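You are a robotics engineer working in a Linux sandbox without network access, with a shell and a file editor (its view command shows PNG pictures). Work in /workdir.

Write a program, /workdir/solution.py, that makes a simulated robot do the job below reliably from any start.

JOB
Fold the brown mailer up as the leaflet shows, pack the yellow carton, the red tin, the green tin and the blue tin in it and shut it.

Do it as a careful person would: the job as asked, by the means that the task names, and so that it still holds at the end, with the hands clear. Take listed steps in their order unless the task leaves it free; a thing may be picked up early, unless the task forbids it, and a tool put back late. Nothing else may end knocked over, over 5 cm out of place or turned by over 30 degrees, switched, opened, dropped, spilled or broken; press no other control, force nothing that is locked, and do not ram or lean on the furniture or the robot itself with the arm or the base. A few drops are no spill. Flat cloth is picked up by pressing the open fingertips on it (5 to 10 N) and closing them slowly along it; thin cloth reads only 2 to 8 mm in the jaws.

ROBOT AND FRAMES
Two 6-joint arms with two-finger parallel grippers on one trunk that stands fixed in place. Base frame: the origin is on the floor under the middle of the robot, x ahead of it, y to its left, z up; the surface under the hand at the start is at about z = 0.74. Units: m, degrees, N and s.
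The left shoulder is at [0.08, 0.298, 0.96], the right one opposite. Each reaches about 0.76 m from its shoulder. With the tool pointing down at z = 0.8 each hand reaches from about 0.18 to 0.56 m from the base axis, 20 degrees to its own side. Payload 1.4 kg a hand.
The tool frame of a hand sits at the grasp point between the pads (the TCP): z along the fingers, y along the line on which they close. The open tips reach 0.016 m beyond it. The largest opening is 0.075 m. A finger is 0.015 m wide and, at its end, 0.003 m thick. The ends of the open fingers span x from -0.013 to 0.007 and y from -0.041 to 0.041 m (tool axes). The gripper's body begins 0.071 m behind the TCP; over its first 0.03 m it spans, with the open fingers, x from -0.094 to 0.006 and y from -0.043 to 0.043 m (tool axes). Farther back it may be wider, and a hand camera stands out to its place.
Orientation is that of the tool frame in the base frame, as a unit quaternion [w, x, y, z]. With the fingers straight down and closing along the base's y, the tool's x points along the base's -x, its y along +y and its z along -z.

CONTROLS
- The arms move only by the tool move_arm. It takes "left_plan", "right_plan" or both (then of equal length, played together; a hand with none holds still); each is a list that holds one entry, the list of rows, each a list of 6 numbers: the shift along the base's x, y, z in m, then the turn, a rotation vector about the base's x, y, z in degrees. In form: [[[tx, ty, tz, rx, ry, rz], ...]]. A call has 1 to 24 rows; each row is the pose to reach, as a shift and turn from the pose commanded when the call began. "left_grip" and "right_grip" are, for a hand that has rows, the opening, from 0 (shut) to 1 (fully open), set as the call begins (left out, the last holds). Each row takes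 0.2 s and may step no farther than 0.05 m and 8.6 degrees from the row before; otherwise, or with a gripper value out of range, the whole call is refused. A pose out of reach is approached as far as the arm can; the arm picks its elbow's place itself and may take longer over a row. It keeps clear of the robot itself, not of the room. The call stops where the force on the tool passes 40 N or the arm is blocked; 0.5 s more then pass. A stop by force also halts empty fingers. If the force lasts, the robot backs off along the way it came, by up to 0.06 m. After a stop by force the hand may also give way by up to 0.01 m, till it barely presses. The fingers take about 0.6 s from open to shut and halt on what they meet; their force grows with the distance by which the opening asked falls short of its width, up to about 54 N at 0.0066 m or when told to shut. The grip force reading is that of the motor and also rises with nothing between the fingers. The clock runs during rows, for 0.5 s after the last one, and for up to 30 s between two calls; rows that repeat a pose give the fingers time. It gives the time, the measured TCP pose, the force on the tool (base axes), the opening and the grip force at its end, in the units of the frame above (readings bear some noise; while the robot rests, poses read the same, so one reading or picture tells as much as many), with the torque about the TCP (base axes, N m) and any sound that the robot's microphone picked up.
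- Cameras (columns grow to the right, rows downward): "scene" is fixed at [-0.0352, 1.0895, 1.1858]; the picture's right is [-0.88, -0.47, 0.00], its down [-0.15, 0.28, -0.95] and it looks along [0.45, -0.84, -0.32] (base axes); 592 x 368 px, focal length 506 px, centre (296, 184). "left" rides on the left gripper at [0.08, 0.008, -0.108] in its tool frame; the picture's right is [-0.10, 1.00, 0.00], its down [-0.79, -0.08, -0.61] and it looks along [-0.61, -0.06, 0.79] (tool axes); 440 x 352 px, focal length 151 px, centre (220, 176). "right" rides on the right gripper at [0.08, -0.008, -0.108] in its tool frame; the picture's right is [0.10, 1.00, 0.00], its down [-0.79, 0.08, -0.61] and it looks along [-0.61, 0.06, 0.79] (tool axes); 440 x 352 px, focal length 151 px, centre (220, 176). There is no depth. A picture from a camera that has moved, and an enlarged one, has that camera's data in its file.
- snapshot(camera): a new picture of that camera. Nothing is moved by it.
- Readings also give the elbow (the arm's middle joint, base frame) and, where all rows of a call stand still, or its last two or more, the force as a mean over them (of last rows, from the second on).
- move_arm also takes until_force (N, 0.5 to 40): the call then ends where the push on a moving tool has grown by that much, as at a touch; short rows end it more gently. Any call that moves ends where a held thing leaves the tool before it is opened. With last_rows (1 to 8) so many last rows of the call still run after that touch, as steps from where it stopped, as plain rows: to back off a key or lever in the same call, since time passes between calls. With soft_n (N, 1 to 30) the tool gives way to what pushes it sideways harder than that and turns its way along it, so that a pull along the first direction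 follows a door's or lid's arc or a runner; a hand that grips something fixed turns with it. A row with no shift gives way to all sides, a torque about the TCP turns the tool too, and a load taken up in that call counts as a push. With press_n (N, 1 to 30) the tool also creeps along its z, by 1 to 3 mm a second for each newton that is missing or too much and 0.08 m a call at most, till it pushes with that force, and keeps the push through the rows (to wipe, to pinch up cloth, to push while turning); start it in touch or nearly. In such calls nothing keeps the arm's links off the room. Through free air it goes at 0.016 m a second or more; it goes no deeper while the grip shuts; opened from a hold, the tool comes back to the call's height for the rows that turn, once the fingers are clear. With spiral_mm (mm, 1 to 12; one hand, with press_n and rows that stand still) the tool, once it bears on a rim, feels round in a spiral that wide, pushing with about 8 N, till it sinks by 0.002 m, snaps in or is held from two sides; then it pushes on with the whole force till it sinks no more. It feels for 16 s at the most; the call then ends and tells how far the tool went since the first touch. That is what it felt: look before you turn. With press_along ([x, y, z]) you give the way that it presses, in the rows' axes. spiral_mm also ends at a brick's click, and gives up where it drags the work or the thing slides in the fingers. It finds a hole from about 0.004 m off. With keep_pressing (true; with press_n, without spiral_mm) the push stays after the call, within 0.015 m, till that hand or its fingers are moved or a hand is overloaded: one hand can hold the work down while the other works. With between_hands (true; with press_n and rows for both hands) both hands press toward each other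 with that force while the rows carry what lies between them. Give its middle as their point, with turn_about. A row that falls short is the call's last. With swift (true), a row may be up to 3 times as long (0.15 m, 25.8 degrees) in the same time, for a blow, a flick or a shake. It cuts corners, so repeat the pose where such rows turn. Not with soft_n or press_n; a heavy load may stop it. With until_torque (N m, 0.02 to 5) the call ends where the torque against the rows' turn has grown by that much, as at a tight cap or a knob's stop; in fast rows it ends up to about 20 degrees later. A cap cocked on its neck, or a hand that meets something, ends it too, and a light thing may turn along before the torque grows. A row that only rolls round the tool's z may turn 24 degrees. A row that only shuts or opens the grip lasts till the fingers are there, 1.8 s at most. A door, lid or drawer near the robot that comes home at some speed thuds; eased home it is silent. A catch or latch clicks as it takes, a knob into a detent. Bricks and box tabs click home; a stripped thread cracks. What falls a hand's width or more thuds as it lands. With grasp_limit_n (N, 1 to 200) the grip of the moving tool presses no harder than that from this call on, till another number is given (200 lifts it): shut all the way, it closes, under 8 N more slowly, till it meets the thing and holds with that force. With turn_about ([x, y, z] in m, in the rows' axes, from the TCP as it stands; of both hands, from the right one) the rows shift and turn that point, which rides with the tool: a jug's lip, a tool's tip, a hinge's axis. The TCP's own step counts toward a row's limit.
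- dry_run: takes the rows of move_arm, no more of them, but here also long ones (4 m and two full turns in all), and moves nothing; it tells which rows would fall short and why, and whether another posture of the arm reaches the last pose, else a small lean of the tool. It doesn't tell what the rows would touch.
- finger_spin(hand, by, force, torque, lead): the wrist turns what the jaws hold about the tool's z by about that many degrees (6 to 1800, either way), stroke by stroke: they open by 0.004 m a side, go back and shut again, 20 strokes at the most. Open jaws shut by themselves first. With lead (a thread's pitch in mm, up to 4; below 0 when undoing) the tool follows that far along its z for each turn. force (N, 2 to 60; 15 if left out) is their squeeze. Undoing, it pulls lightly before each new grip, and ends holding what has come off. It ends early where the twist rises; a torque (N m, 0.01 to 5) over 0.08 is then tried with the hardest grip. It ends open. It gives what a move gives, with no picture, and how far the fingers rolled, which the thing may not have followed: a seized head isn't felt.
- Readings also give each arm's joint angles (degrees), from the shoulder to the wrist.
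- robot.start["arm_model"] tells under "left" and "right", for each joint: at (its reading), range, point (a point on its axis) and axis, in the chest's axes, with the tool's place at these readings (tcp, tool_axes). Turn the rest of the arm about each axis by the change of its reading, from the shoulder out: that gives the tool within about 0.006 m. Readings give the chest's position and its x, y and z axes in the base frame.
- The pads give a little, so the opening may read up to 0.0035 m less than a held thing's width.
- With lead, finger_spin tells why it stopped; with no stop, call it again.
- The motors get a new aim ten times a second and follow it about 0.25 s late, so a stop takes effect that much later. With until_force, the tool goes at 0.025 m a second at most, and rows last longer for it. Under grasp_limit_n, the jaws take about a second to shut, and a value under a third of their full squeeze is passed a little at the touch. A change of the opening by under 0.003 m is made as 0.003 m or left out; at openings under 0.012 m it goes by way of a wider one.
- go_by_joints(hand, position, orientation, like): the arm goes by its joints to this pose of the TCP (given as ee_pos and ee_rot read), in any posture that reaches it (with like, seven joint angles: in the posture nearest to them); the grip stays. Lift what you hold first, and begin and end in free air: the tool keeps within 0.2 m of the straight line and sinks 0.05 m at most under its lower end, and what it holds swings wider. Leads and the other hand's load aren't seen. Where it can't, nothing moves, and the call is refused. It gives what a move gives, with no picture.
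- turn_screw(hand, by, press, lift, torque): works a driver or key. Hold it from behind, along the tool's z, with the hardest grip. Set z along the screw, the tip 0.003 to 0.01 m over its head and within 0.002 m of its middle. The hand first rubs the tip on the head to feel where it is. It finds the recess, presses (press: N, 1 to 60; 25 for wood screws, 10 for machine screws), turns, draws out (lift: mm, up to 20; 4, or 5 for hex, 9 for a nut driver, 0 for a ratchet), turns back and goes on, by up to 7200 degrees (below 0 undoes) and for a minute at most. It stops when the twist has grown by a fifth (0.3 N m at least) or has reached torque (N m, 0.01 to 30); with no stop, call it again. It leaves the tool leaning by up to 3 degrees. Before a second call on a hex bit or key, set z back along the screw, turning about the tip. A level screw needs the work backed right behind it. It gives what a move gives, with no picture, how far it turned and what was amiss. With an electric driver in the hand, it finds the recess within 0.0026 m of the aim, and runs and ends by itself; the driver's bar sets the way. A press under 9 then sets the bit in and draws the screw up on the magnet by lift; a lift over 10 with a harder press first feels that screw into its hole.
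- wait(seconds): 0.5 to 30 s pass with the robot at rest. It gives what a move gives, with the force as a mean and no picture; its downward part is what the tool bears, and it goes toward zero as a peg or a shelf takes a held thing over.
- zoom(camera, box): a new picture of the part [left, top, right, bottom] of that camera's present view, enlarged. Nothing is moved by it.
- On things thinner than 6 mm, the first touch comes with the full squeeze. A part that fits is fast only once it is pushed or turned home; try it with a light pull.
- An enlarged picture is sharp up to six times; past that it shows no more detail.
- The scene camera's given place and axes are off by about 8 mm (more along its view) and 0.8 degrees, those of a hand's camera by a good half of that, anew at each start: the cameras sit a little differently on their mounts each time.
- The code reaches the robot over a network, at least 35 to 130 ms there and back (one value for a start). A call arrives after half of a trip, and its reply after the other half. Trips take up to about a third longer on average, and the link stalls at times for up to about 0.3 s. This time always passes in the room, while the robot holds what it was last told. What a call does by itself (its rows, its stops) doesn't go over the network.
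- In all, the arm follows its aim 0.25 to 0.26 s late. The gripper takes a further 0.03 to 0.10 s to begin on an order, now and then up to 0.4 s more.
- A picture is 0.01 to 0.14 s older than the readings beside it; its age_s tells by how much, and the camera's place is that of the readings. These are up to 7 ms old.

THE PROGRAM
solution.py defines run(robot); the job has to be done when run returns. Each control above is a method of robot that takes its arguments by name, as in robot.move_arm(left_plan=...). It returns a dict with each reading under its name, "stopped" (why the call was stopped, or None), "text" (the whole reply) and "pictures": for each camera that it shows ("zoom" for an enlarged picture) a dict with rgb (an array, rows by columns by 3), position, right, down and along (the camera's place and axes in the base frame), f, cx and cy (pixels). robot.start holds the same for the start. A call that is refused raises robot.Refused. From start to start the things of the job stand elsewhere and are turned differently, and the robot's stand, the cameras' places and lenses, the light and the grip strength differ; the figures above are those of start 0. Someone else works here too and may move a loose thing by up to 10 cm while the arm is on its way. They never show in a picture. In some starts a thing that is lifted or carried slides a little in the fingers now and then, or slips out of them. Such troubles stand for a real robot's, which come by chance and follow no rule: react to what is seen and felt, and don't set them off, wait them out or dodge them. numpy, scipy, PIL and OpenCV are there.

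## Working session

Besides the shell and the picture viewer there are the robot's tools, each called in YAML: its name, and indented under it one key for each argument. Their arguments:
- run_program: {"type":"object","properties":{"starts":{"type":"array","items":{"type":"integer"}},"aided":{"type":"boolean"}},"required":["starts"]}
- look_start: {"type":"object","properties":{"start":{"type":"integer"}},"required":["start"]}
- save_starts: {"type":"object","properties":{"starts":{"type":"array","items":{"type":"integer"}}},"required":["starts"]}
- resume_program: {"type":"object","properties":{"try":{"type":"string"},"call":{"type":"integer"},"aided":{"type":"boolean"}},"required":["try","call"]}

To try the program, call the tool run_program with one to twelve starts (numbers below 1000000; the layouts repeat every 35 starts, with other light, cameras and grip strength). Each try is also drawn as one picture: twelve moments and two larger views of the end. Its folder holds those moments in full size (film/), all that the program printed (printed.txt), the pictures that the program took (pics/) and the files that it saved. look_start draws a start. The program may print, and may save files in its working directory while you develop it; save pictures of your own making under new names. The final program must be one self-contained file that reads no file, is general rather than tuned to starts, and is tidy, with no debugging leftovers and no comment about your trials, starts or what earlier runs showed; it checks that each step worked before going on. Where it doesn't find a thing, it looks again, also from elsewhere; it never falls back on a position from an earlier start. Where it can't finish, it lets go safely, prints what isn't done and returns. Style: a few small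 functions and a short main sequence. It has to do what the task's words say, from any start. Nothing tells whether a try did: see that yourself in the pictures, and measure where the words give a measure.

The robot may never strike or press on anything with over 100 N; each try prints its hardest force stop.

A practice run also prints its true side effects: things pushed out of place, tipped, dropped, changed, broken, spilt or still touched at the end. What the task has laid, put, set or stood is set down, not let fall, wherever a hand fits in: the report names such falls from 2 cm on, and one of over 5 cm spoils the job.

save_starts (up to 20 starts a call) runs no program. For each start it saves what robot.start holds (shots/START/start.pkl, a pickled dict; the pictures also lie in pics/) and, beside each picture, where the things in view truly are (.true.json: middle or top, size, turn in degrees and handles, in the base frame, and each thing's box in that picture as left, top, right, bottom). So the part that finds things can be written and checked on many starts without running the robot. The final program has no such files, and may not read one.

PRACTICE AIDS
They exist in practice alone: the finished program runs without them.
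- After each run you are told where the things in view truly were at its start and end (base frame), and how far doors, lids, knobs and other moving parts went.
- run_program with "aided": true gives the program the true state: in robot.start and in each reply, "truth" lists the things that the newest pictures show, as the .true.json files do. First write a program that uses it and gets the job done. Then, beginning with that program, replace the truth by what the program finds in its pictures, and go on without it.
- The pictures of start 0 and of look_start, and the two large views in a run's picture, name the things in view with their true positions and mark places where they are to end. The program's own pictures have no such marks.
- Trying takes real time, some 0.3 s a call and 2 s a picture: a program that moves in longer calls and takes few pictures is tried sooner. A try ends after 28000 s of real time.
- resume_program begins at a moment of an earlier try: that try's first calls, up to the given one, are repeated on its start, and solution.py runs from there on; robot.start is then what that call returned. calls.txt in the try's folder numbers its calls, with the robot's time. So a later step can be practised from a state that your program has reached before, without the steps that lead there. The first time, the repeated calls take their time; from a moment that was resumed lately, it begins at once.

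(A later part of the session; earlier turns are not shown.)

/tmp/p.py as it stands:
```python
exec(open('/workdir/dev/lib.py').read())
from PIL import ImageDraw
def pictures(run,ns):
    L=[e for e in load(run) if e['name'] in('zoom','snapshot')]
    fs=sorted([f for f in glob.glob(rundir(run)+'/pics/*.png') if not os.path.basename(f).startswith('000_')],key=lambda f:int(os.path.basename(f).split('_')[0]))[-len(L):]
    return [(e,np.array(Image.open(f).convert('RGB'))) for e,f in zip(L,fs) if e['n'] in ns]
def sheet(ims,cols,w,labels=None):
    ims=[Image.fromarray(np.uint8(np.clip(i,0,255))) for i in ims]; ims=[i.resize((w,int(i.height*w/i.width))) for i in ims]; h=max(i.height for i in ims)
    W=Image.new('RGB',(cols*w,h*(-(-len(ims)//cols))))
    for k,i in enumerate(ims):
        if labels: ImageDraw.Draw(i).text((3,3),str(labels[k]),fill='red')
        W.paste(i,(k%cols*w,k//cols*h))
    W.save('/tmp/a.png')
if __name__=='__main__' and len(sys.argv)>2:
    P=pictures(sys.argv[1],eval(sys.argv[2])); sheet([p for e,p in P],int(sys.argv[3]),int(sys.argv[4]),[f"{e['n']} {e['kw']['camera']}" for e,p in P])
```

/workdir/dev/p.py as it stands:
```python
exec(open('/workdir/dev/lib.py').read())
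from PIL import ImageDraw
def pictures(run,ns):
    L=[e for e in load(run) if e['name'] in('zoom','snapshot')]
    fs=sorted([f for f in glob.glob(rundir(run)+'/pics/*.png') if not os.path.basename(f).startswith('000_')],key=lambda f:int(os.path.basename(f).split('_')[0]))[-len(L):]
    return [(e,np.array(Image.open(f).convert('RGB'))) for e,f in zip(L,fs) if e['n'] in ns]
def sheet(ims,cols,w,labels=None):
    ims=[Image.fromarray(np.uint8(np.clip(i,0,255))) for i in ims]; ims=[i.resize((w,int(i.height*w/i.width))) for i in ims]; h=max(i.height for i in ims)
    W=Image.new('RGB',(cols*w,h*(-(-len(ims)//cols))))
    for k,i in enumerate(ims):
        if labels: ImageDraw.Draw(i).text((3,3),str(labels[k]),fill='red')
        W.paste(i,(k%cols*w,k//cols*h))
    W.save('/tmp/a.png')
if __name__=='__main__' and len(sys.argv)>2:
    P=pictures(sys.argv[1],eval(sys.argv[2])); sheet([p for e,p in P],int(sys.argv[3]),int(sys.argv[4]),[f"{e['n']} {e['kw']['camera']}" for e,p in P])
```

```bash
cd /workdir; cat src/75_goods.py; grep -n "" runs/096_start19/notes.txt | sed -n 95,190p | cut -c1-220
```

```text
# ---------------------------------------------------------------- moving the goods

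PAD = np.array([-0.001, 0, 0.008])
LOOKOUTS = np.array([(0.4, 0.33, 0), (0.36, 0.55, 0), (0.55, 0.25, 0), (0.3, 0.1, 0)]) + TABLE * Z
PACKED = {'yellow carton': (-0.008, -0.058), 'red tin': (0.02, 0.025), 'green tin': (-0.027, 0.055), 'blue tin': (-0.027, -0.004)}


def ring(middle, radius):
    return middle + radius * np.c_[COMPASS, np.zeros(len(COMPASS))]


def locate(cell, names, first=None):
    """Find items in a hand's picture; failing that, look from other places."""
    arms, missing = sorted(cell.arms.values(), key=lambda arm: arm is not first), list(names)
    for arm, lookout in [(arm, None) for arm in arms] + [(arm, at) for at in LOOKOUTS for arm in arms]:
        if lookout is not None:
            cell.park(cell.other(arm))
            cell.look_at(arm, ring(lookout * [1, arm.side, 1], 0.2), lookout * [0.7, arm.side, 1] + 0.36 * Z)
        view = cell.view(arm)
        missing = [name for name in missing if not cell.spot(arm, view, name)]
        if lookout is not None or arm is arms[-1]:
            missing = [name for name in missing if not look_closer(cell, view, name)]
        if not missing:
            return
    raise Failed(f'the {missing[0]} is nowhere to be seen')


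def look_closer(cell, view, name):
    """Look from close by, past the robot's plate, at an item that half shows in this view. Tells whether it is there."""
    item, miss = find_item(view, name)
    if miss > 0.025:
        return False
    foot = item.place[:3, 3]
    arm = cell.arms['left' if foot[1] > 0 else 'right']
    cell.park(cell.other(arm))
    cell.look_at(arm, ring(foot, 0.05), foot + [0.6 * (0.42 - foot[0]), 0, 0.19])
    return cell.spot(arm, cell.view(arm), name)


def grasp_ways(cell, arm, item, hold, places, gap, rolls, start=None):
    """The best way down to the item at one of these places (pairs of cost and pose), however it may be turned there."""
    spins, ways = pose(R=[rot(Z, spin) for spin in range(0, 360, 15 if item.round else 180)]), []
    for roll, (cost, place) in itertools.product(rolls, places):
        tools = place @ spins @ turn_about(-np.sign(roll) * item.size[1] / 2 * Y, X, roll) @ hold
        swings = np.abs(arm.joints_for(tools) - arm.joints_for(tools if start is None else start)).max(1)
        ways += [(cost + abs(roll) / 4 + max(swing - 60, 0) / 60, [moved(tool, rise * Z) for rise in (0.075, 0.04, 0)])
                 for tool, swing in zip(tools, swings)]
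    return rank(cell, arm, ways, [cell.mailer] * 3, gap, ignored=flat_panels([cell.mailer]), beside=cell.other(arm).parked_balls())


def plan_move(cell, name, targets):
    """The strokes that take an item and that put it at one of the targets; both None where there is no way."""
    item, plans = cell.items.pop(name), []
    for pitch, cost in {0: 0, -12: 0.2, -24: 0.5, -33: 1, -42: 1.5, 12: 1, 24: 2}.items():
        R = rot(Y, pitch) @ DOWN
        hold = pose((0.014 + abs(pitch) / 18000) * Z - R @ PAD, R)
        for arm in cell.arms.values():
            if not plans or max(plan[0] for plan in plans) < 23.5 - cost:
                plans += [(take.score + put.score - cost, take, put)
                          for take in grasp_ways(cell, arm, item, hold, [(0, item.place)], item.size[1] + 0.02, (0, -10, 10))
                          for put in grasp_ways(cell, arm, item, hold, targets, item.size[1], (0, -7, 7, -14, 14), take.tools[0])]
    cell.items[name] = item
    return max(plans, key=lambda plan: plan[0], default=[None] * 3)[1:]


def nudge_ways(cell, name):
    """Ways to slide an item toward the middle of a hand's reach, with the shut fingertips on its top."""
    item, strokes = cell.items.pop(name), []
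    foot, shifts = item.place[:3, 3], ring(0, 0.06)[::2]
    room = [other.distance(foot + shifts) for other in cell.items.values()] + [cell.mailer.clearance(foot + shifts), cell.room_at(foot + shifts)]
    turns = [(leaning(lean, toward, spin), cost) for lean, toward, spin, cost in choices(near(30, 15, 2, 0.3), near(0, 45, 4, 0), near(0, 45, 4, 0))]
    for arm in cell.arms.values():
        costs = 100 * np.linalg.norm((foot + shifts - [0.38, 0.3 * arm.side, TABLE]) * [1, 0.3, 1], axis=1) + 200 * np.maximum(0.045 - np.min(room, 0), 0)
        ways = [(costs[i] + cost, moved(touch(R, foot + item.size * Z + shifts[i] / 6, Z), [0.01 * Z - 0.03 * R[:, 2], 0 * Z, shifts[i], shifts[i] + 0.03 * Z]))
                for i in np.argsort(costs)[:5] for R, cost in turns]
        strokes += rank(cell, arm, ways, [cell.mailer] * 4, beside=cell.other(arm).parked_balls())
    cell.items[name] = item
    return strokes


def hover(cell, name, arm, tools, gap):
    """Come over an item through these poses, and find it anew. Tells whether it still lies about where it did."""
    planned = cell.items[name].place
    for first in (True, False):
        cell.park(cell.other(arm))
        cell.travel(arm, tools[0], gap)
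        cell.follow(arm, tools[-1:], pace=0.012, rest=1)
        if first:
            locate(cell, [name], arm)
        if not within(planned, cell.items[name].place, 0.012, 181):
            return False
        if within(arm.tool, tools[-1], 0.02, 10) and within(cell.other(arm).tool, cell.other(arm).parked, 0.02, 5):
            break
    return True


def nudge(cell, name):
    """Slide an item that no grasp reaches to a better place."""
    stroke, planned = max(nudge_ways(cell, name), key=lambda way: way.score, default=None), cell.items[name].place
    if stroke is None:
        raise Failed(f'the {name} is out of reach')
    if hover(cell, name, stroke.arm, stroke.tools[:1], 0):
        arm, tools = stroke.arm, moved(stroke.tools, offset(planned, cell.items[name].place)[:3])
        cell.follow(arm, [moved(tools[1], 0.008 * Z)], rest=1)
        cell.settle(arm)
        arm.push = -5 * Z
        cell.follow(arm, tools[1:2], pace=0.004, rest=1)
        cell.follow(arm, tools[2:3], pace=0.005, rest=1)
        let_go(cell, arm, 0.03 * Z)
        locate(cell, [name], arm)


def lower(cell, arm, tool):
    """Come straight down to a pose. Tells whether the hand got there."""
    try:
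        cell.follow(arm, [moved(tool, 0.026 * Z)], pace=0.012, rest=1)
        cell.settle(arm)
        if not cell.follow(arm, [moved(tool, 0.006 * Z)], pace=0.006, rest=1) or distance(arm.tool, arm.aim)[0] > 0.007:
            return False
        cell.make_up(arm, most=0.5)
        return cell.follow(arm, [tool], pace=0.004, rest=1)
    except Failed:
        return False


def take_item(cell, name, targets):
    """Grasp an item where it now lies and lift it. Returns the stroke that puts it down, or None if that failed."""
    take, put = plan_move(cell, name, targets)
    if take is None:
        return nudge(cell, name)
    arm, planned = take.arm, cell.items[name]
    stayed, item = hover(cell, name, arm, take.tools[:2], planned.size[1] + 0.022), cell.items[name]
    turn = 0 if item.round else (offset(planned.place, item.place)[5] + 90) % 180 - 90
    if not stayed or abs(turn) > 10:
        return None
    tool = pose(item.place[:3, 3], rot(Z, turn)) @ moved(take.tools[2], -planned.place[:3, 3])
    cell.follow(arm, [moved(tool, 0.04 * Z)])
    if lower(cell, arm, tool):
        cell.follow(arm, [tool], grip=0, rest=5, grasp_limit_n=20)
        if holds(arm, item):
            del cell.items[name]
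            arm.load = np.array([[*apply(inv(tool) @ item.place, item.size * [x, 0, 0.5]), 0.022] for x in (-0.25, 0.25)])
            cell.follow(arm, [moved(tool, 0.06 * Z)], pace=0.012)
            return put
    release(cell, arm, item)
    return None


def holds(arm, item):
    return abs(arm.gap - item.size[1] + 0.001) < 0.004


def release(cell, arm, item):
    cell.follow(arm, [arm.aim], grip=item.size[1] + 0.007, rest=3, grasp_limit_n=200)
    arm.load = np.zeros((0, 4))
    cell.follow(arm, [moved(arm.aim, 0.075 * Z)], pace=0.012)


def back_off(cell):
    """Set down what a hand holds, and take the hands back from whatever they are at."""
    for arm in cell.arms.values():
        if len(arm.load):
            lower(cell, arm, moved(arm.tool, (TABLE + 0.008 - arm.tip[2]) * Z))
            arm.load = np.zeros((0, 4))
        if cell.gaps(arm, arm.q[None])[0] < 0.02:
            withdraw(cell, arm)


def move_item(cell, name, targets, arrived):
    """Bring an item to one of the targets, till it is seen at a point that counts as arrived."""
    for _ in range(8):
        item = cell.items[name]
        try:
            put = take_item(cell, name, targets)
            if put is None:
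                continue
            cell.travel(put.arm, put.tools[0])
            if holds(put.arm, item):
                lower(cell, put.arm, moved(put.tools[2], -0.001 * Z))
            release(cell, put.arm, item)
            cell.look_at(put.arm, ring(apply(put.tools[2], PAD), 0.036), put.tools[2][:3, 3] + [-0.04, 0, 0.22])
            locate(cell, [name], put.arm)
        except Failed:
            back_off(cell)
            locate(cell, [name])
        if arrived(cell.items[name].place[:3, 3]):
            return
    raise Failed(f'the {name} could not be put in its place')


def clear_away(cell, shapes):
    """Set aside the goods that the mailer would meet as it goes through these shapes. Tells whether there were any."""
    def in_the_way(points, margin):
        room = np.array([shape.clearance(points) for shape in shapes])
        return (room.min(0) < np.minimum(room[0] - 0.004, margin - 0.02)) | (room[-1] < margin)

    names = [name for name, item in cell.items.items() if in_the_way(item.place[:3, 3], 0.08)]
    for name in names:
        spots = np.array([(x, y, TABLE) for x in np.arange(0.26, 0.52, 0.04) for y in np.arange(-0.64, 0.62, 0.04)])
        room = [cell.items[other].distance(spots) for other in cell.items.keys() - {name}] + [shapes[0].clearance(spots), cell.room_at(spots)]
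        spots = spots[cell.borne(spots, 0.05) & (np.min(room, 0) > 0.07) & ~in_the_way(spots, 0.1) & (np.abs(spots[:, 1] + 0.08) > 0.41)]
        costs = 10 * np.linalg.norm(spots - cell.items[name].place[:3, 3], axis=1) + 10 * np.abs(spots[:, 0] - 0.36)
        move_item(cell, name, [(costs[i] - costs.min(), on_table(*spots[i, :2], yaw)) for i in np.argsort(costs)[:4]
                               for yaw in ((0,) if cell.items[name].round else (0, 45, 90, 135))], lambda point: not in_the_way(point, 0.08))
    return bool(names)


def inside(mailer, point):
    return PANELS['base'].beyond(apply(inv(mailer.place), point)) < -0.015


def spots_inside(cell, name):
    """Free places for an item in the box, as near as may be to the one that leaves room for the others."""
    steps, (length, width, _) = np.arange(-40, 41) * 0.003, GOODS[name]
    spots = np.array(sorted(itertools.product(steps, steps, [CARD]), key=np.linalg.norm)) + [*PACKED[name], 0]
    ends = spots + np.array([1, -1])[:, None, None] * (length - width) / 2 * X
    room = [other.distance(apply(cell.mailer.place, ends)) for other in cell.items.values() if other.name != name]
    spots = spots[((np.min(room, 0) > width / 2 + 0.002) & (np.abs(ends) < [0.034, 0.062, 1]).all(-1)).all(0)][:30:6]
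    if not len(spots):
        raise Failed(f'there is no room in the box for the {name}')
    return [(1200 * np.linalg.norm(spot - spots[0]), cell.mailer.place @ pose(spot)) for spot in spots]


def not_packed(cell):
    """The goods that neither hand sees in the box."""
    missing, middle = list(GOODS), cell.mailer.place[:3, 3]
    for arm in sorted(cell.arms.values(), key=lambda arm: np.linalg.norm(arm.tip - middle)):
        if missing:
            cell.park(cell.other(arm))
            cell.look_at(arm, ring(middle, 0.06), middle + [-0.03, 0.03 * arm.side, 0.25])
            view = cell.view(arm)
            found = {name: find_item(view, name) for name in missing}
            missing = [name for name, (item, miss) in found.items() if miss > 0.025 or not inside(cell.mailer, item.place[:3, 3])]
    return missing
95:   [914] located yellow carton [ 381.5 -125.1    0.2] err [-1.5  2.9] z 0.754 tilt 0
96:== 914 move red tin [440.9 320.9   0.8] -> [415.2 -45.   -0.9]  (real 1269, waited 867)
97:   plan left 12 12 [ 0.7  0.  -0.7] [ 0.7 -0.  -0.7]
98:   [919] located red tin [443.1 319.3   4.8] err [-4.9  6.3] z 0.750 tilt 0
99:   [939] located red tin [415.4 -43.9  -2.7] err [-0.6  4.1] z 0.753 tilt 0
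100:== 939 move green tin [431.1 490.1  -1.3] -> [368.7 -14.2  -0.9]  (real 1291, waited 888)
101:   plan left 12 6 [ 0.2 -0.  -1. ] [ 0.2  0.1 -1. ]
102:   [943] located green tin [434.  489.4   0.4] err [-4.   7.4] z 0.750 tilt 0
103:   [963] located green tin [364.6 -15.1   4.1] err [-2.4  3.9] z 0.753 tilt 0
104:== 963 move blue tin [ 341.2 -520.8    2.1] -> [367.8 -73.2  -0.9]  (real 1314, waited 909)
105:   plan right 12 4 [ 0.2  0.  -1. ] [ 0.2  0.1 -1. ]
106:   [973] located blue tin [ 400.  -463.3    2.3] err [ 5.  -0.3] z 0.750 tilt 0
107:   plan right 12 4 [ 0.2  0.  -1. ] [ 0.2  0.1 -1. ]
108:   [977] located blue tin [ 399.7 -461.4    3.6] err [4.7 1.6] z 0.750 tilt 0
109:   [995] located blue tin [369.  -73.6  -0.4] err [2.  4.4] z 0.753 tilt 0
110:   all packed []
111:   [1002] inspect<pack [396.9 -71.4  -1.1] err [ 2.9  2.6 -0.1] n833 s0.002 LT=90(94) LI=90(86) RT=90(94)
112:== 1002 bring [360. -70.   0.]  (real 1356, waited 942)
113:   [1007] approach<take [396.7 -71.3  -1.1] err [ 2.7  2.7 -0.1] n570 s0.002 LT=90(94) RT=90(94) RI=90(86)
114:   [1018] take<pull [399.2 -70.3  -1.5] err [2.2 3.7 0.5] n466 s0.003 LT=90(94) LI=90(86) RT=90(94) RI=90(86)
115:   [1026] inspect<bring [368.  -70.8  -0.6] err [3.  1.2 0.4] n854 s0.002 LT=90(94) LI=90(86) RT=90(94)
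116:== 1026 fold the tuck left 12/3  (real 1376, waited 960)
117:   [1031] approach<take [367.3 -68.9  -0.4] err [2.3 3.1 0.6] n490 s0.002 RT=90(94) RI=90(86)
118:   [1040] take<do [369.8 -70.8  -0.4] err [3.8 1.2 0.6] n415 s0.001 LI=90(86) RT=90(94) RI=90(86)
119:   [1061] inspect<do [370.7 -71.1  -0.8] err [3.7 0.9 0.2] n904 s0.003 lid=-1(-2) tuck=62(61) LW=-0(0) LI=90(86) RW=-2(-2)
120:== 1061 crimp the tuck left 10  (real 1428, waited 1010)
121:   [1066] approach<squeeze_flap [371.  -71.6  -1.2] err [ 4.   0.4 -0.2] n511 s0.003 LI=90(86)
122:   [1088] inspect<do [364.7 -70.6   1. ] err [2.7 2.4 0. ] n936 s0.003 lid=0(0) tuck=85(83) LW=0(0) LI=90(86) RW=-1(-2)
123:== 1088 fold the left wing left 9/3  (real 1456, waited 1034)
124:   [1093] approach<take [365.  -71.5   0.9] err [ 3.   1.5 -0.1] n553 s0.003 RI=90(86)
125:   [1100] take<do [367.8 -71.7   0.6] err [ 2.8  1.3 -0.4] n458 s0.002 LI=90(86) RI=90(86)
126:   [1125] inspect<do [357.3 -66.1   2.8] err [ 2.3  1.9 -0.2] n970 s0.005 LW=16(14) LI=90(86) RW=-1(-2)
127:   !!! NOT DONE fold the left wing 1125
128:== 1125 crimp the tuck left 12  (real 1512, waited 1085)
129:   [1130] approach<squeeze_flap [357.2 -66.2   2.9] err [ 2.2  1.8 -0.1] n478 s0.004 LI=90(86)
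130:   [1152] inspect<do [349.2 -66.6   5.2] err [4.2 2.4 0.2] n859 s0.004 lid=1(1) tuck=92(87) LW=16(14) LI=90(86) RW=-0(-2)
131:== 1152 fold the left wing left 6/2  (real 1542, waited 1112)
132:   [1157] approach<take [350.4 -68.4   5.2] err [5.4 0.6 0.2] n490 s0.006 tuck=94(87) RI=90(86)
133:   [1165] take<do [352.3 -68.5   4.8] err [ 4.3 -0.5 -0.2] n451 s0.008 LI=90(86) RI=90(86)
134:   poor fit 0.306 [349.9  60.7 -16.9] front=90 back=90 lid=5 tuck=93 LFE=90 LBE=90 LW=21 LO=90 LT=90 LI=90 RFE=90 RBE=90 RW=-26 RO=90 RT=90 RI=90
135:   [1192] inspect<do [352.3 -68.5   4.8] err [ -82.7 -112.5   16.8] n0 s0.306 lid=1(8) tuck=93(56) LW=93(22) LI=90(86) RW=-2
136:   [1197] inspect<do [402.5  67.   17.7] err [1.5 2.  0.7] n909 s0.006 lid=4(3) tuck=57(56) LW=20(22) LI=90(86) RW=-3
137:   !!! NOT DONE fold the left wing 1197
138:== 1197 bring [360. -70.   0.]  (real 1618, waited 1182)
139:   [1202] approach<take [402.8  67.   17.7] err [1.8 2.  0.7] n635 s0.003 RI=90(86)
140:   [1212] take<pull [403.7  67.3  17.9] err [ 1.7  1.3 -0.1] n544 s0.003 RI=90(86)
141:   [1220] inspect<bring [362.1 -66.7   0.7] err [2.1 2.3 0.7] n913 s0.007 tuck=60(56) LI=90(86)
142:== 1220 crimp the tuck left 12  (real 1643, waited 1204)
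143:   [1225] approach<squeeze_flap [363.1 -68.1   0.2] err [3.1 0.9 0.2] n472 s0.004 tuck=60(56) LI=90(86)
144:   [1248] inspect<do [356.3 -65.2   2.9] err [ 3.3  2.8 -0.1] n855 s0.006 lid=1(2) tuck=90(86) LW=21(22) RW=-3(-3)
145:== 1248 fold the left wing left 6/-0  (real 1674, waited 1232)
146:   [1253] approach<take [357.4 -67.7   2.6] err [ 4.4  0.3 -0.4] n563 s0.009 tuck=92(86) RI=90(86)
147:   [1261] take<do [359.5 -68.1   1.9] err [ 3.5  0.9 -0.1] n523 s0.007 
148:   [1288] inspect<do [360.2 -68.4   1.7] err [3.2 1.6 0.7] n1013 s0.004 LW=89(93) RW=-3(-3)
149:== 1288 fold the right wing right 12/5  (real 1729, waited 1284)
150:   [1294] approach<take [360.2 -68.2   1.6] err [3.2 1.8 0.6] n611 s0.004 
151:   [1305] take<do [360.7 -68.3   1.1] err [1.7 2.7 0.1] n465 s0.006 
152:   [1334] inspect<do [362.8 -64.4   3.1] err [1.8 1.6 0.1] n914 s0.006 LW=92(93) RW=89(90)
153:== 1334 bring [360. -30. -40.]  (real 1780, waited 1332)
154:   [1339] approach<take [363.1 -63.8   3.1] err [2.1 2.2 0.1] n549 s0.005 
155:   [1347] take<pull [362.8 -61.7   2.8] err [1.8 4.3 0.8] n429 s0.004 
156:   [1355] inspect<bring [361.2 -30.9 -40. ] err [ 2.2  2.1 -0. ] n905 s0.003 
157:== 1355 shut the lid right 10  (real 1800, waited 1350)
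158:   [1360] approach<shut_lid [360.8 -30.1 -39.9] err [1.8 2.9 0.1] n572 s0.003 
159:   [1380] inspect<do [354.5 -25.6 -40.4] err [2.5 1.4 0.6] n948 s0.003 lid=77(75) tuck=83(101) LW=91(93) RW=88(90)
160:   !!! NOT DONE shut the lid 1380
161:== 1380 shut the lid left 12  (real 1840, waited 1388)
162:   [1385] approach<shut_lid [354.1 -24.8 -40.4] err [2.1 2.2 0.6] n701 s0.003 tuck=94(101)
163:   [1398] inspect<do [354.3 -24.6 -40.3] err [2.3 2.4 0.7] n917 s0.003 lid=76 tuck=92(101) LW=91(93) RW=88(90)
164:   !!! NOT DONE shut the lid 1398
165:== 1398 shut the lid left 12  (real 1871, waited 1417)
166:   [1403] approach<shut_lid [354.6 -25.  -40.4] err [2.6 2.  0.6] n686 s0.003 tuck=95(101)
167:   [1416] inspect<do [354.6 -24.1 -40.6] err [1.6 1.9 0.4] n949 s0.003 lid=72 tuck=96 LW=91(92) RW=88(90)
168:   !!! NOT DONE shut the lid 1416
169:== 1416 shut the lid right 10  (real 1899, waited 1444)
170:   [1421] approach<shut_lid [354.3 -23.9 -40.6] err [1.3 2.1 0.4] n772 s0.003 tuck=98(102)
171:   [1435] inspect<do [354.8 -24.8 -40.5] err [2.8 2.2 0.5] n908 s0.003 lid=76(75) tuck=97 LW=91(92) RW=87(90)
172:   !!! NOT DONE shut the lid 1435
173:== 1435 bring [360. -70. -40.]  (real 1926, waited 1469)
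174:== 1435 shut the lid left 11  (real 1926, waited 1469)
175:   [1440] approach<shut_lid [354.7 -24.6 -40.4] err [2.7 2.4 0.6] n708 s0.003 tuck=97(101)
176:   [1454] inspect<do [354.7 -23.4 -40.6] err [1.7 2.6 0.4] n901 s0.003 lid=76 tuck=93(101) LW=91(92) RW=87(90)
177:   !!! NOT DONE shut the lid 1454
178:== 1454 bring [360. -30. -50.]  (real 1957, waited 1498)
179:== 1454 shut the lid left 10  (real 1958, waited 1498)
180:   [1459] approach<shut_lid [355.  -24.  -40.4] err [2.  2.  0.6] n643 s0.003 tuck=95(101)
181:   [1471] inspect<do [355.  -23.3 -40.5] err [2.  1.7 0.5] n905 s0.003 lid=76(75) tuck=93(101) LW=92(92) RW=87(90)
182:   !!! NOT DONE shut the lid 1471
183:== 1471 bring [340. -30. -40.]  (real 1987, waited 1526)
184:== 1471 shut the lid left 11  (real 1988, waited 1526)
185:   [1476] approach<shut_lid [355.2 -23.5 -40.5] err [2.2 1.5 0.5] n661 s0.003 tuck=94(101)
186:   [1488] inspect<do [355.  -23.2 -40.5] err [2.  1.8 0.5] n914 s0.003 lid=77(75) tuck=91(101) LW=92(92) RW=87(89)
187:   !!! NOT DONE shut the lid 1488
188:== 1488 shut the lid left 11  (real 2014, waited 1551)
189:   [1494] approach<shut_lid [355.  -23.6 -40.8] err [2.  1.4 0.2] n663 s0.003 tuck=95(101)
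190:   [1508] inspect<do [353.4 -21.7 -40.5] err [0.4 4.3 0.5] n869 s0.003 lid=72 tuck=82(101) LW=92(92) RW=87(89)
```

```bash
cd /workdir; ls runs/098_start19 runs/098_start19/pics | head -80; python3 dev/p.py 098_start19 "range(1378,1395)" 4 420
```

```text
runs/098_start19:
calls.txt
film
film.png
log.pkl
notes.txt
pics
printed.txt
solution.py
state_1355.pkl
state_1392.pkl
trace.txt

runs/098_start19/pics:
1425_zoom.json
1425_zoom.png
1429_left.json
1429_left.png
1430_right.json
1430_right.png
1431_zoom.json
1431_zoom.png
1435_zoom.json
1435_zoom.png
1437_zoom.json
1437_zoom.png
1439_zoom.json
1439_zoom.png
1441_zoom.json
1441_zoom.png
1443_zoom.json
1443_zoom.png
1445_zoom.json
1445_zoom.png
1447_zoom.json
1447_zoom.png
1449_zoom.json
1449_zoom.png
1451_zoom.json
1451_zoom.png
1453_zoom.json
1453_zoom.png
1456_zoom.json
1456_zoom.png
1458_zoom.json
1458_zoom.png
1461_left.json
1461_left.png
1462_right.json
1462_right.png
1463_zoom.json
1463_zoom.png
1466_left.json
1466_left.png
1467_right.json
1467_right.png
1468_zoom.json
1468_zoom.png
1473_zoom.json
1473_zoom.png
1475_zoom.json
1475_zoom.png
1478_zoom.json
1478_zoom.png
1480_zoom.json
1480_zoom.png
1483_left.json
1483_left.png
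1484_right.json
1484_right.png
1485_zoom.json
1485_zoom.png
1488_zoom.json
1488_zoom.png
```

```bash
cd /workdir; python3 dev/p.py 098_start19 "range(1441,1464)" 4 440; cat dev/p.py
```

```text
exec(open('/workdir/dev/lib.py').read())
from PIL import ImageDraw
def pictures(run,ns):
    L=[e for e in load(run) if e['name'] in('zoom','snapshot')]
    fs=sorted([f for f in glob.glob(rundir(run)+'/pics/*.png') if not os.path.basename(f).startswith('000_')],key=lambda f:int(os.path.basename(f).split('_')[0]))[-len(L):]
    return [(e,np.array(Image.open(f).convert('RGB'))) for e,f in zip(L,fs) if e['n'] in ns]
def sheet(ims,cols,w,labels=None):
    ims=[Image.fromarray(np.uint8(np.clip(i,0,255))) for i in ims]; ims=[i.resize((w,int(i.height*w/i.width))) for i in ims]; h=max(i.height for i in ims)
    W=Image.new('RGB',(cols*w,h*(-(-len(ims)//cols))))
    for k,i in enumerate(ims):
        if labels: ImageDraw.Draw(i).text((3,3),str(labels[k]),fill='red')
        W.paste(i,(k%cols*w,k//cols*h))
    W.save('/tmp/a.png')
if __name__=='__main__' and len(sys.argv)>2:
    P=pictures(sys.argv[1],eval(sys.argv[2])); sheet([p for e,p in P],int(sys.argv[3]),int(sys.argv[4]),[f"{e['n']} {e['kw']['camera']}" for e,p in P])Traceback (most recent call last):
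  File "/workdir/dev/p.py", line 15, in <module>
    P=pictures(sys.argv[1],eval(sys.argv[2])); sheet([p for e,p in P],int(sys.argv[3]),int(sys.argv[4]),[f"{e['n']} {e['kw']['camera']}" for e,p in P])
                                               ~~~~~^^^^^^^^^^^^^^^^^^^^^^^^^^^^^^^^^^^^^^^^^^^^^^^^^^^^^^^^^^^^^^^^^^^^^^^^^^^^^^^^^^^^^^^^^^^^^^^^^^^
  File "/workdir/dev/p.py", line 8, in sheet
    ims=[Image.fromarray(np.uint8(np.clip(i,0,255))) for i in ims]; ims=[i.resize((w,int(i.height*w/i.width))) for i in ims]; h=max(i.height for i in ims)
                                                                                                                                ~~~^^^^^^^^^^^^^^^^^^^^^^^
ValueError: max() iterable argument is empty
```

View /tmp/a.png

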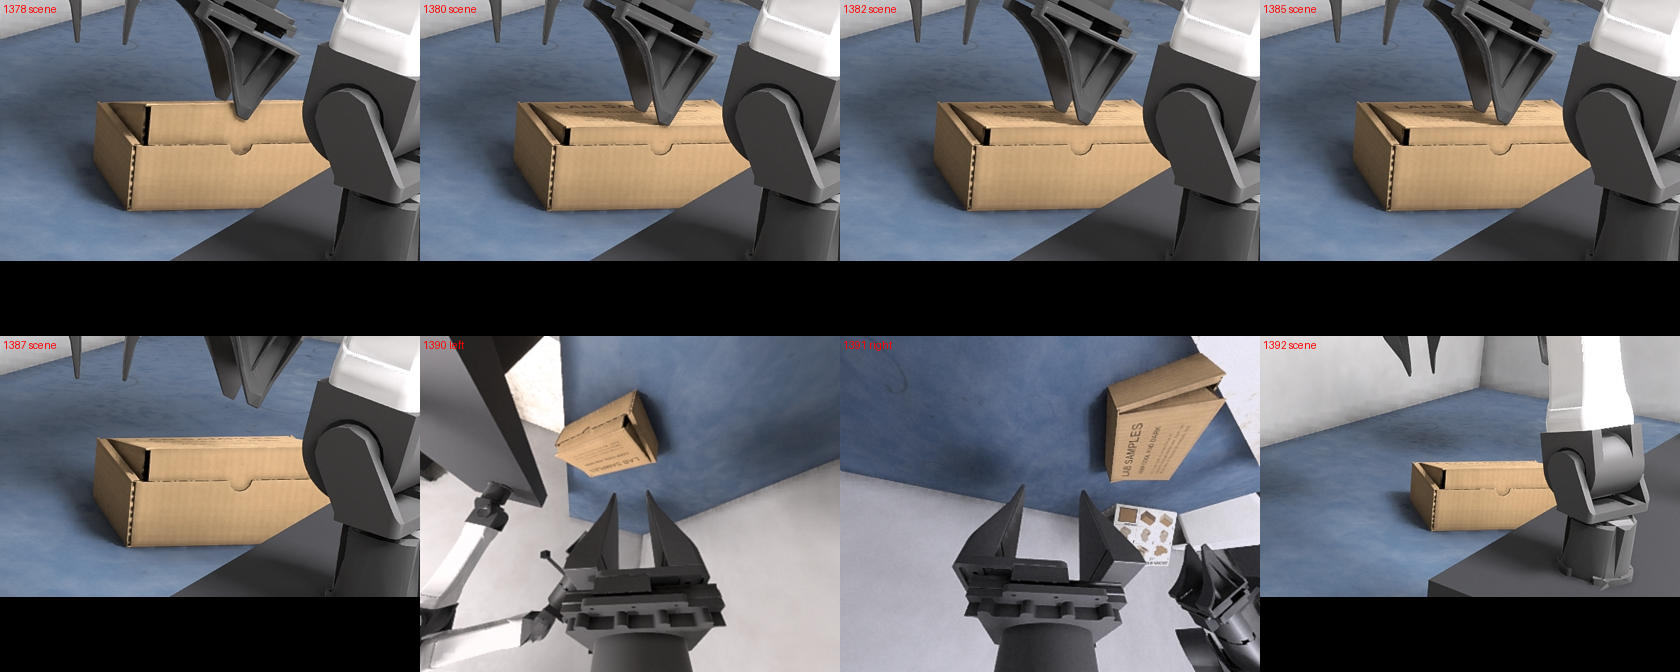

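```bash
cd /workdir; cat src/20_mailer.py | head -90; grep -n "GOODS" -A3 src/30_vision.py src/20_mailer.py | head -20; cat dev/lib.py
```

```text
# ---------------------------------------------------------------- the mailer as a tree of hinged panels

CARD = 0.0028


class Panel:
    """A convex piece of the flat blank (mm; x runs from front to lid, y to the left), hinged along its first edge."""

    def __init__(self, parent, outline, creases=(0,), mirror=(1, 1)):
        self.parent, self.creases = parent, creases
        self.outline = np.c_[np.array(outline) * mirror / 1000, np.full(len(outline), CARD / 2)]
        self.edges = np.roll(self.outline, -1, 0) - self.outline
        normals = unit(np.cross(self.edges, Z))
        self.normals = normals * np.sign(dot(normals, self.outline - self.outline.mean(0)))[:, None]
        self.hinge = self.outline[:2].mean(0)
        self.out = -self.normals[0]
        self.axis = np.cross(self.out, Z)

    def beyond(self, points):
        """How far points of the flat blank lie outside the outline (negative within)."""
        return (points @ self.normals.T - dot(self.normals, self.outline)).max(-1)


def blank():
    wall = [(64, -100), (64, 100), (128.6, 100), (128.6, -100)]
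    ear = [(127.3, 100), (66.8, 100), (67.5, 157), (70, 160.3), (111.5, 160.3), (125.5, 134)]
    tuck = [(253.3, -88), (253.3, 88), (296, 88), (308.5, 82.5), (313.8, 70), (313.8, -70), (308.5, -82.5), (296, -88)]
    wing = [(248.7, 91.6), (130.5, 91.6), (140, 114.6), (160, 133.6), (185, 148.4), (229, 148.4)]
    panels = {
        'base': Panel(None, [(-64, -103.2), (-64, 103.2), (64, 103.2), (64, -103.2)], (0, 1, 2, 3)),
        'front': Panel('base', wall, (0, 1, 3), (-1, 1)),
        'back': Panel('base', wall, (0, 1, 2, 3)),
        'lid': Panel('back', [(128.6, -91.6), (128.6, 91.6), (253.3, 91.6), (253.3, -91.6)], (0, 1, 2, 3)),
        'tuck': Panel('lid', tuck)}
    for name, s in SIDE.items():
        panels.update({
            name + ' front ear': Panel('front', ear, mirror=(-1, s)),
            name + ' back ear': Panel('back', ear, mirror=(1, s)),
            name + ' wing': Panel('lid', wing, mirror=(1, s)),
            name + ' outer': Panel('base', [(-65.3, 103.2), (65.3, 103.2), (65.3, 168.3), (-65.3, 168.3)], (0, 2), (1, s)),
            name + ' top': Panel(name + ' outer', [(-62, 168.3), (62, 168.3), (62, 175.2), (-62, 175.2)], (0, 2), (1, s)),
            name + ' inner': Panel(name + ' top', [(-61.7, 175.2), (61.7, 175.2), (58.8, 238.5), (-58.8, 238.5)],
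                                   mirror=(1, s))})
    return panels


PANELS = blank()
HINGES = list(PANELS)[1:]


def lineage(name):
    return [name] + lineage(PANELS[name].parent) if name != 'base' else []


class Mailer:
    """Where the mailer stands and how far each crease is folded (degrees)."""

    def __init__(self, place, angles=None):
        self.place = place
        self.angles = dict.fromkeys(HINGES, 0.0) | (angles or {})
        self.frames = {'base': place}
        for name in HINGES:
            panel = PANELS[name]
            self.frames[name] = self.frames[panel.parent] @ turn_about(panel.hinge, panel.axis, self.angles[name])

    def folded(self, angles):
        return Mailer(self.place, self.angles | angles)

    def at(self, place):
        return Mailer(place, self.angles)

    def slid(self, goal, count):
        return [self.at(blend(self.place, goal, share)) for share in np.linspace(0, 1, count)]

    def rim(self):
        frames = np.array(list(self.frames.values()))[EDGE_PANEL]
        return (frames[:, :3, :3] @ EDGE_POINT[..., None])[..., 0] + frames[:, :3, 3]

    def point(self, name, along, out, above=0.0):
        """A point of a panel: along its hinge, out from it, and above its inner face."""
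        panel = PANELS[name]
        return apply(self.frames[name], panel.hinge + along * np.abs(panel.axis) + out * panel.out + above * Z)

    def way(self, name, vector):
        return self.frames[name][:3, :3] @ vector

    def clearance(self, points, names=PANELS):
        """Distance from the points to the nearest of these panels."""
src/30_vision.py:223:GOODS = {'yellow carton': (0.075, 0.04, 0.022), 'red tin': (0.048, 0.048, 0.02),
src/30_vision.py-224-         'green tin': (0.048, 0.048, 0.02), 'blue tin': (0.048, 0.048, 0.02)}
src/30_vision.py-225-COMPASS = np.array([(cosd(a), sind(a)) for a in range(0, 360, 15)])
src/30_vision.py-226-
--
src/30_vision.py:257:        self.name, self.place, self.size, self.round = name, place, np.array(GOODS[name]), 'tin' in name
src/30_vision.py-258-
src/30_vision.py-259-    def coloured(self):
src/30_vision.py-260-        """Corners of the coloured part: all of the carton, or the lid of a tin."""
import glob,pickle,json,sys,os
for f in sorted(glob.glob('/workdir/src/*.py')): exec(open(f).read())
from PIL import Image
np.set_printoptions(precision=2,suppress=True,linewidth=200)
def rundir(run):
    return sorted(glob.glob('/workdir/runs/*'))[-1] if run=='last' else sorted(glob.glob('/workdir/runs/'+run+'*'))[0]
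def load(run='last'):
    return pickle.load(open(rundir(run)+'/log.pkl','rb'))
def shot(s):
    d=pickle.load(open(f'/workdir/shots/{s}/start.pkl','rb')); T={}
    for c in ('scene','left','right'):
        for t in json.load(open(f'/workdir/shots/{s}/pics/000_{c}.true.json'))['things']: T[t['name']]=t
    return d,T
def xyyaw(T): return np.array([T[0,3]*1000,T[1,3]*1000,angle(T[1,0],T[0,0])])
def why_not(cell, arm, ways, shapes, gap=0, touched=(), ignored=(), beside=None, count=1, depth=0.03, top=6):
    cost, tools = (np.array(column) for column in zip(*ways)); joints = arm.joints_for(tools); reach = joint_room(joints).min(1)
    keep=np.nonzero(reach>3)[0][:1500]; print(len(ways),'ways',len(keep),'in reach; best reach',reach.max())
    if not len(keep):
        i=reach.argmax(); print(joints[i]); return []
    cats={}
    for step,shape in enumerate(shapes):
        centres, radii = balls = arm.balls(joints[keep, step], np.broadcast_to(gap,len(shapes))[step])
        back = np.r_[np.tile(TIP[2] - FINGER[:, 2], 2), np.ones(len(radii) - 2 * len(FINGER))]
        g={'fixed':cell.fixed_gaps(balls),'table':(centres[..., 2] - TABLE - radii)[:, back > 0.03].min(1) * 2}
        for n in PANELS:
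            if n in ignored: continue
            m=back>depth if n in touched else back>-1
            g[n]=(shape.clearance(centres[:,m],[n])-radii[m]).min(1)
        if beside is not None: g['beside']=(ball_gaps(coarse(balls), beside) - 0.014) / 2
        for k,v in g.items(): cats[k,step]=v
    keys=list(cats); A=np.array([cats[k] for k in keys])*1000
    for j in np.argsort(-A.min(0))[:top]:
        o=np.argsort(A[:,j])[:4]; print(keep[j],'cost',cost[keep[j]],'reach %.0f'%reach[keep[j]],tools[keep[j],0,:3,2],tools[keep[j],0,:3,0],[(keys[i],round(A[i,j],1)) for i in o])
    return []
def state(run,n):
    s=pickle.load(open(f'{rundir(run)}/state_{n}.pkl','rb')); cell=Cell.__new__(Cell); cell.locked,cell.clicks=set(),0; cell.__dict__.update(s['rest'])
    def make(cls,d):
        o=cls.__new__(cls); o.__dict__.update(d); return o
    cell.arms={h:make(Arm,d) for h,d in s['arms'].items()}; cell.scene=make(View,s['scene']); cell.mailer=Mailer(*s['mailer'])
    cell.items={k:make(Item,d) for k,d in s['items'].items()}
    cell.tints={k:make(Tint,d) for k,d in s['tints'].items()} if 'tints' in s else {k:Tint() for k in ('left','right','scene')}
    return cell
def fmt(a): return ' '.join(f'{k}={v:.0f}' for k,v in a.items() if abs(v)>1.5)
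```

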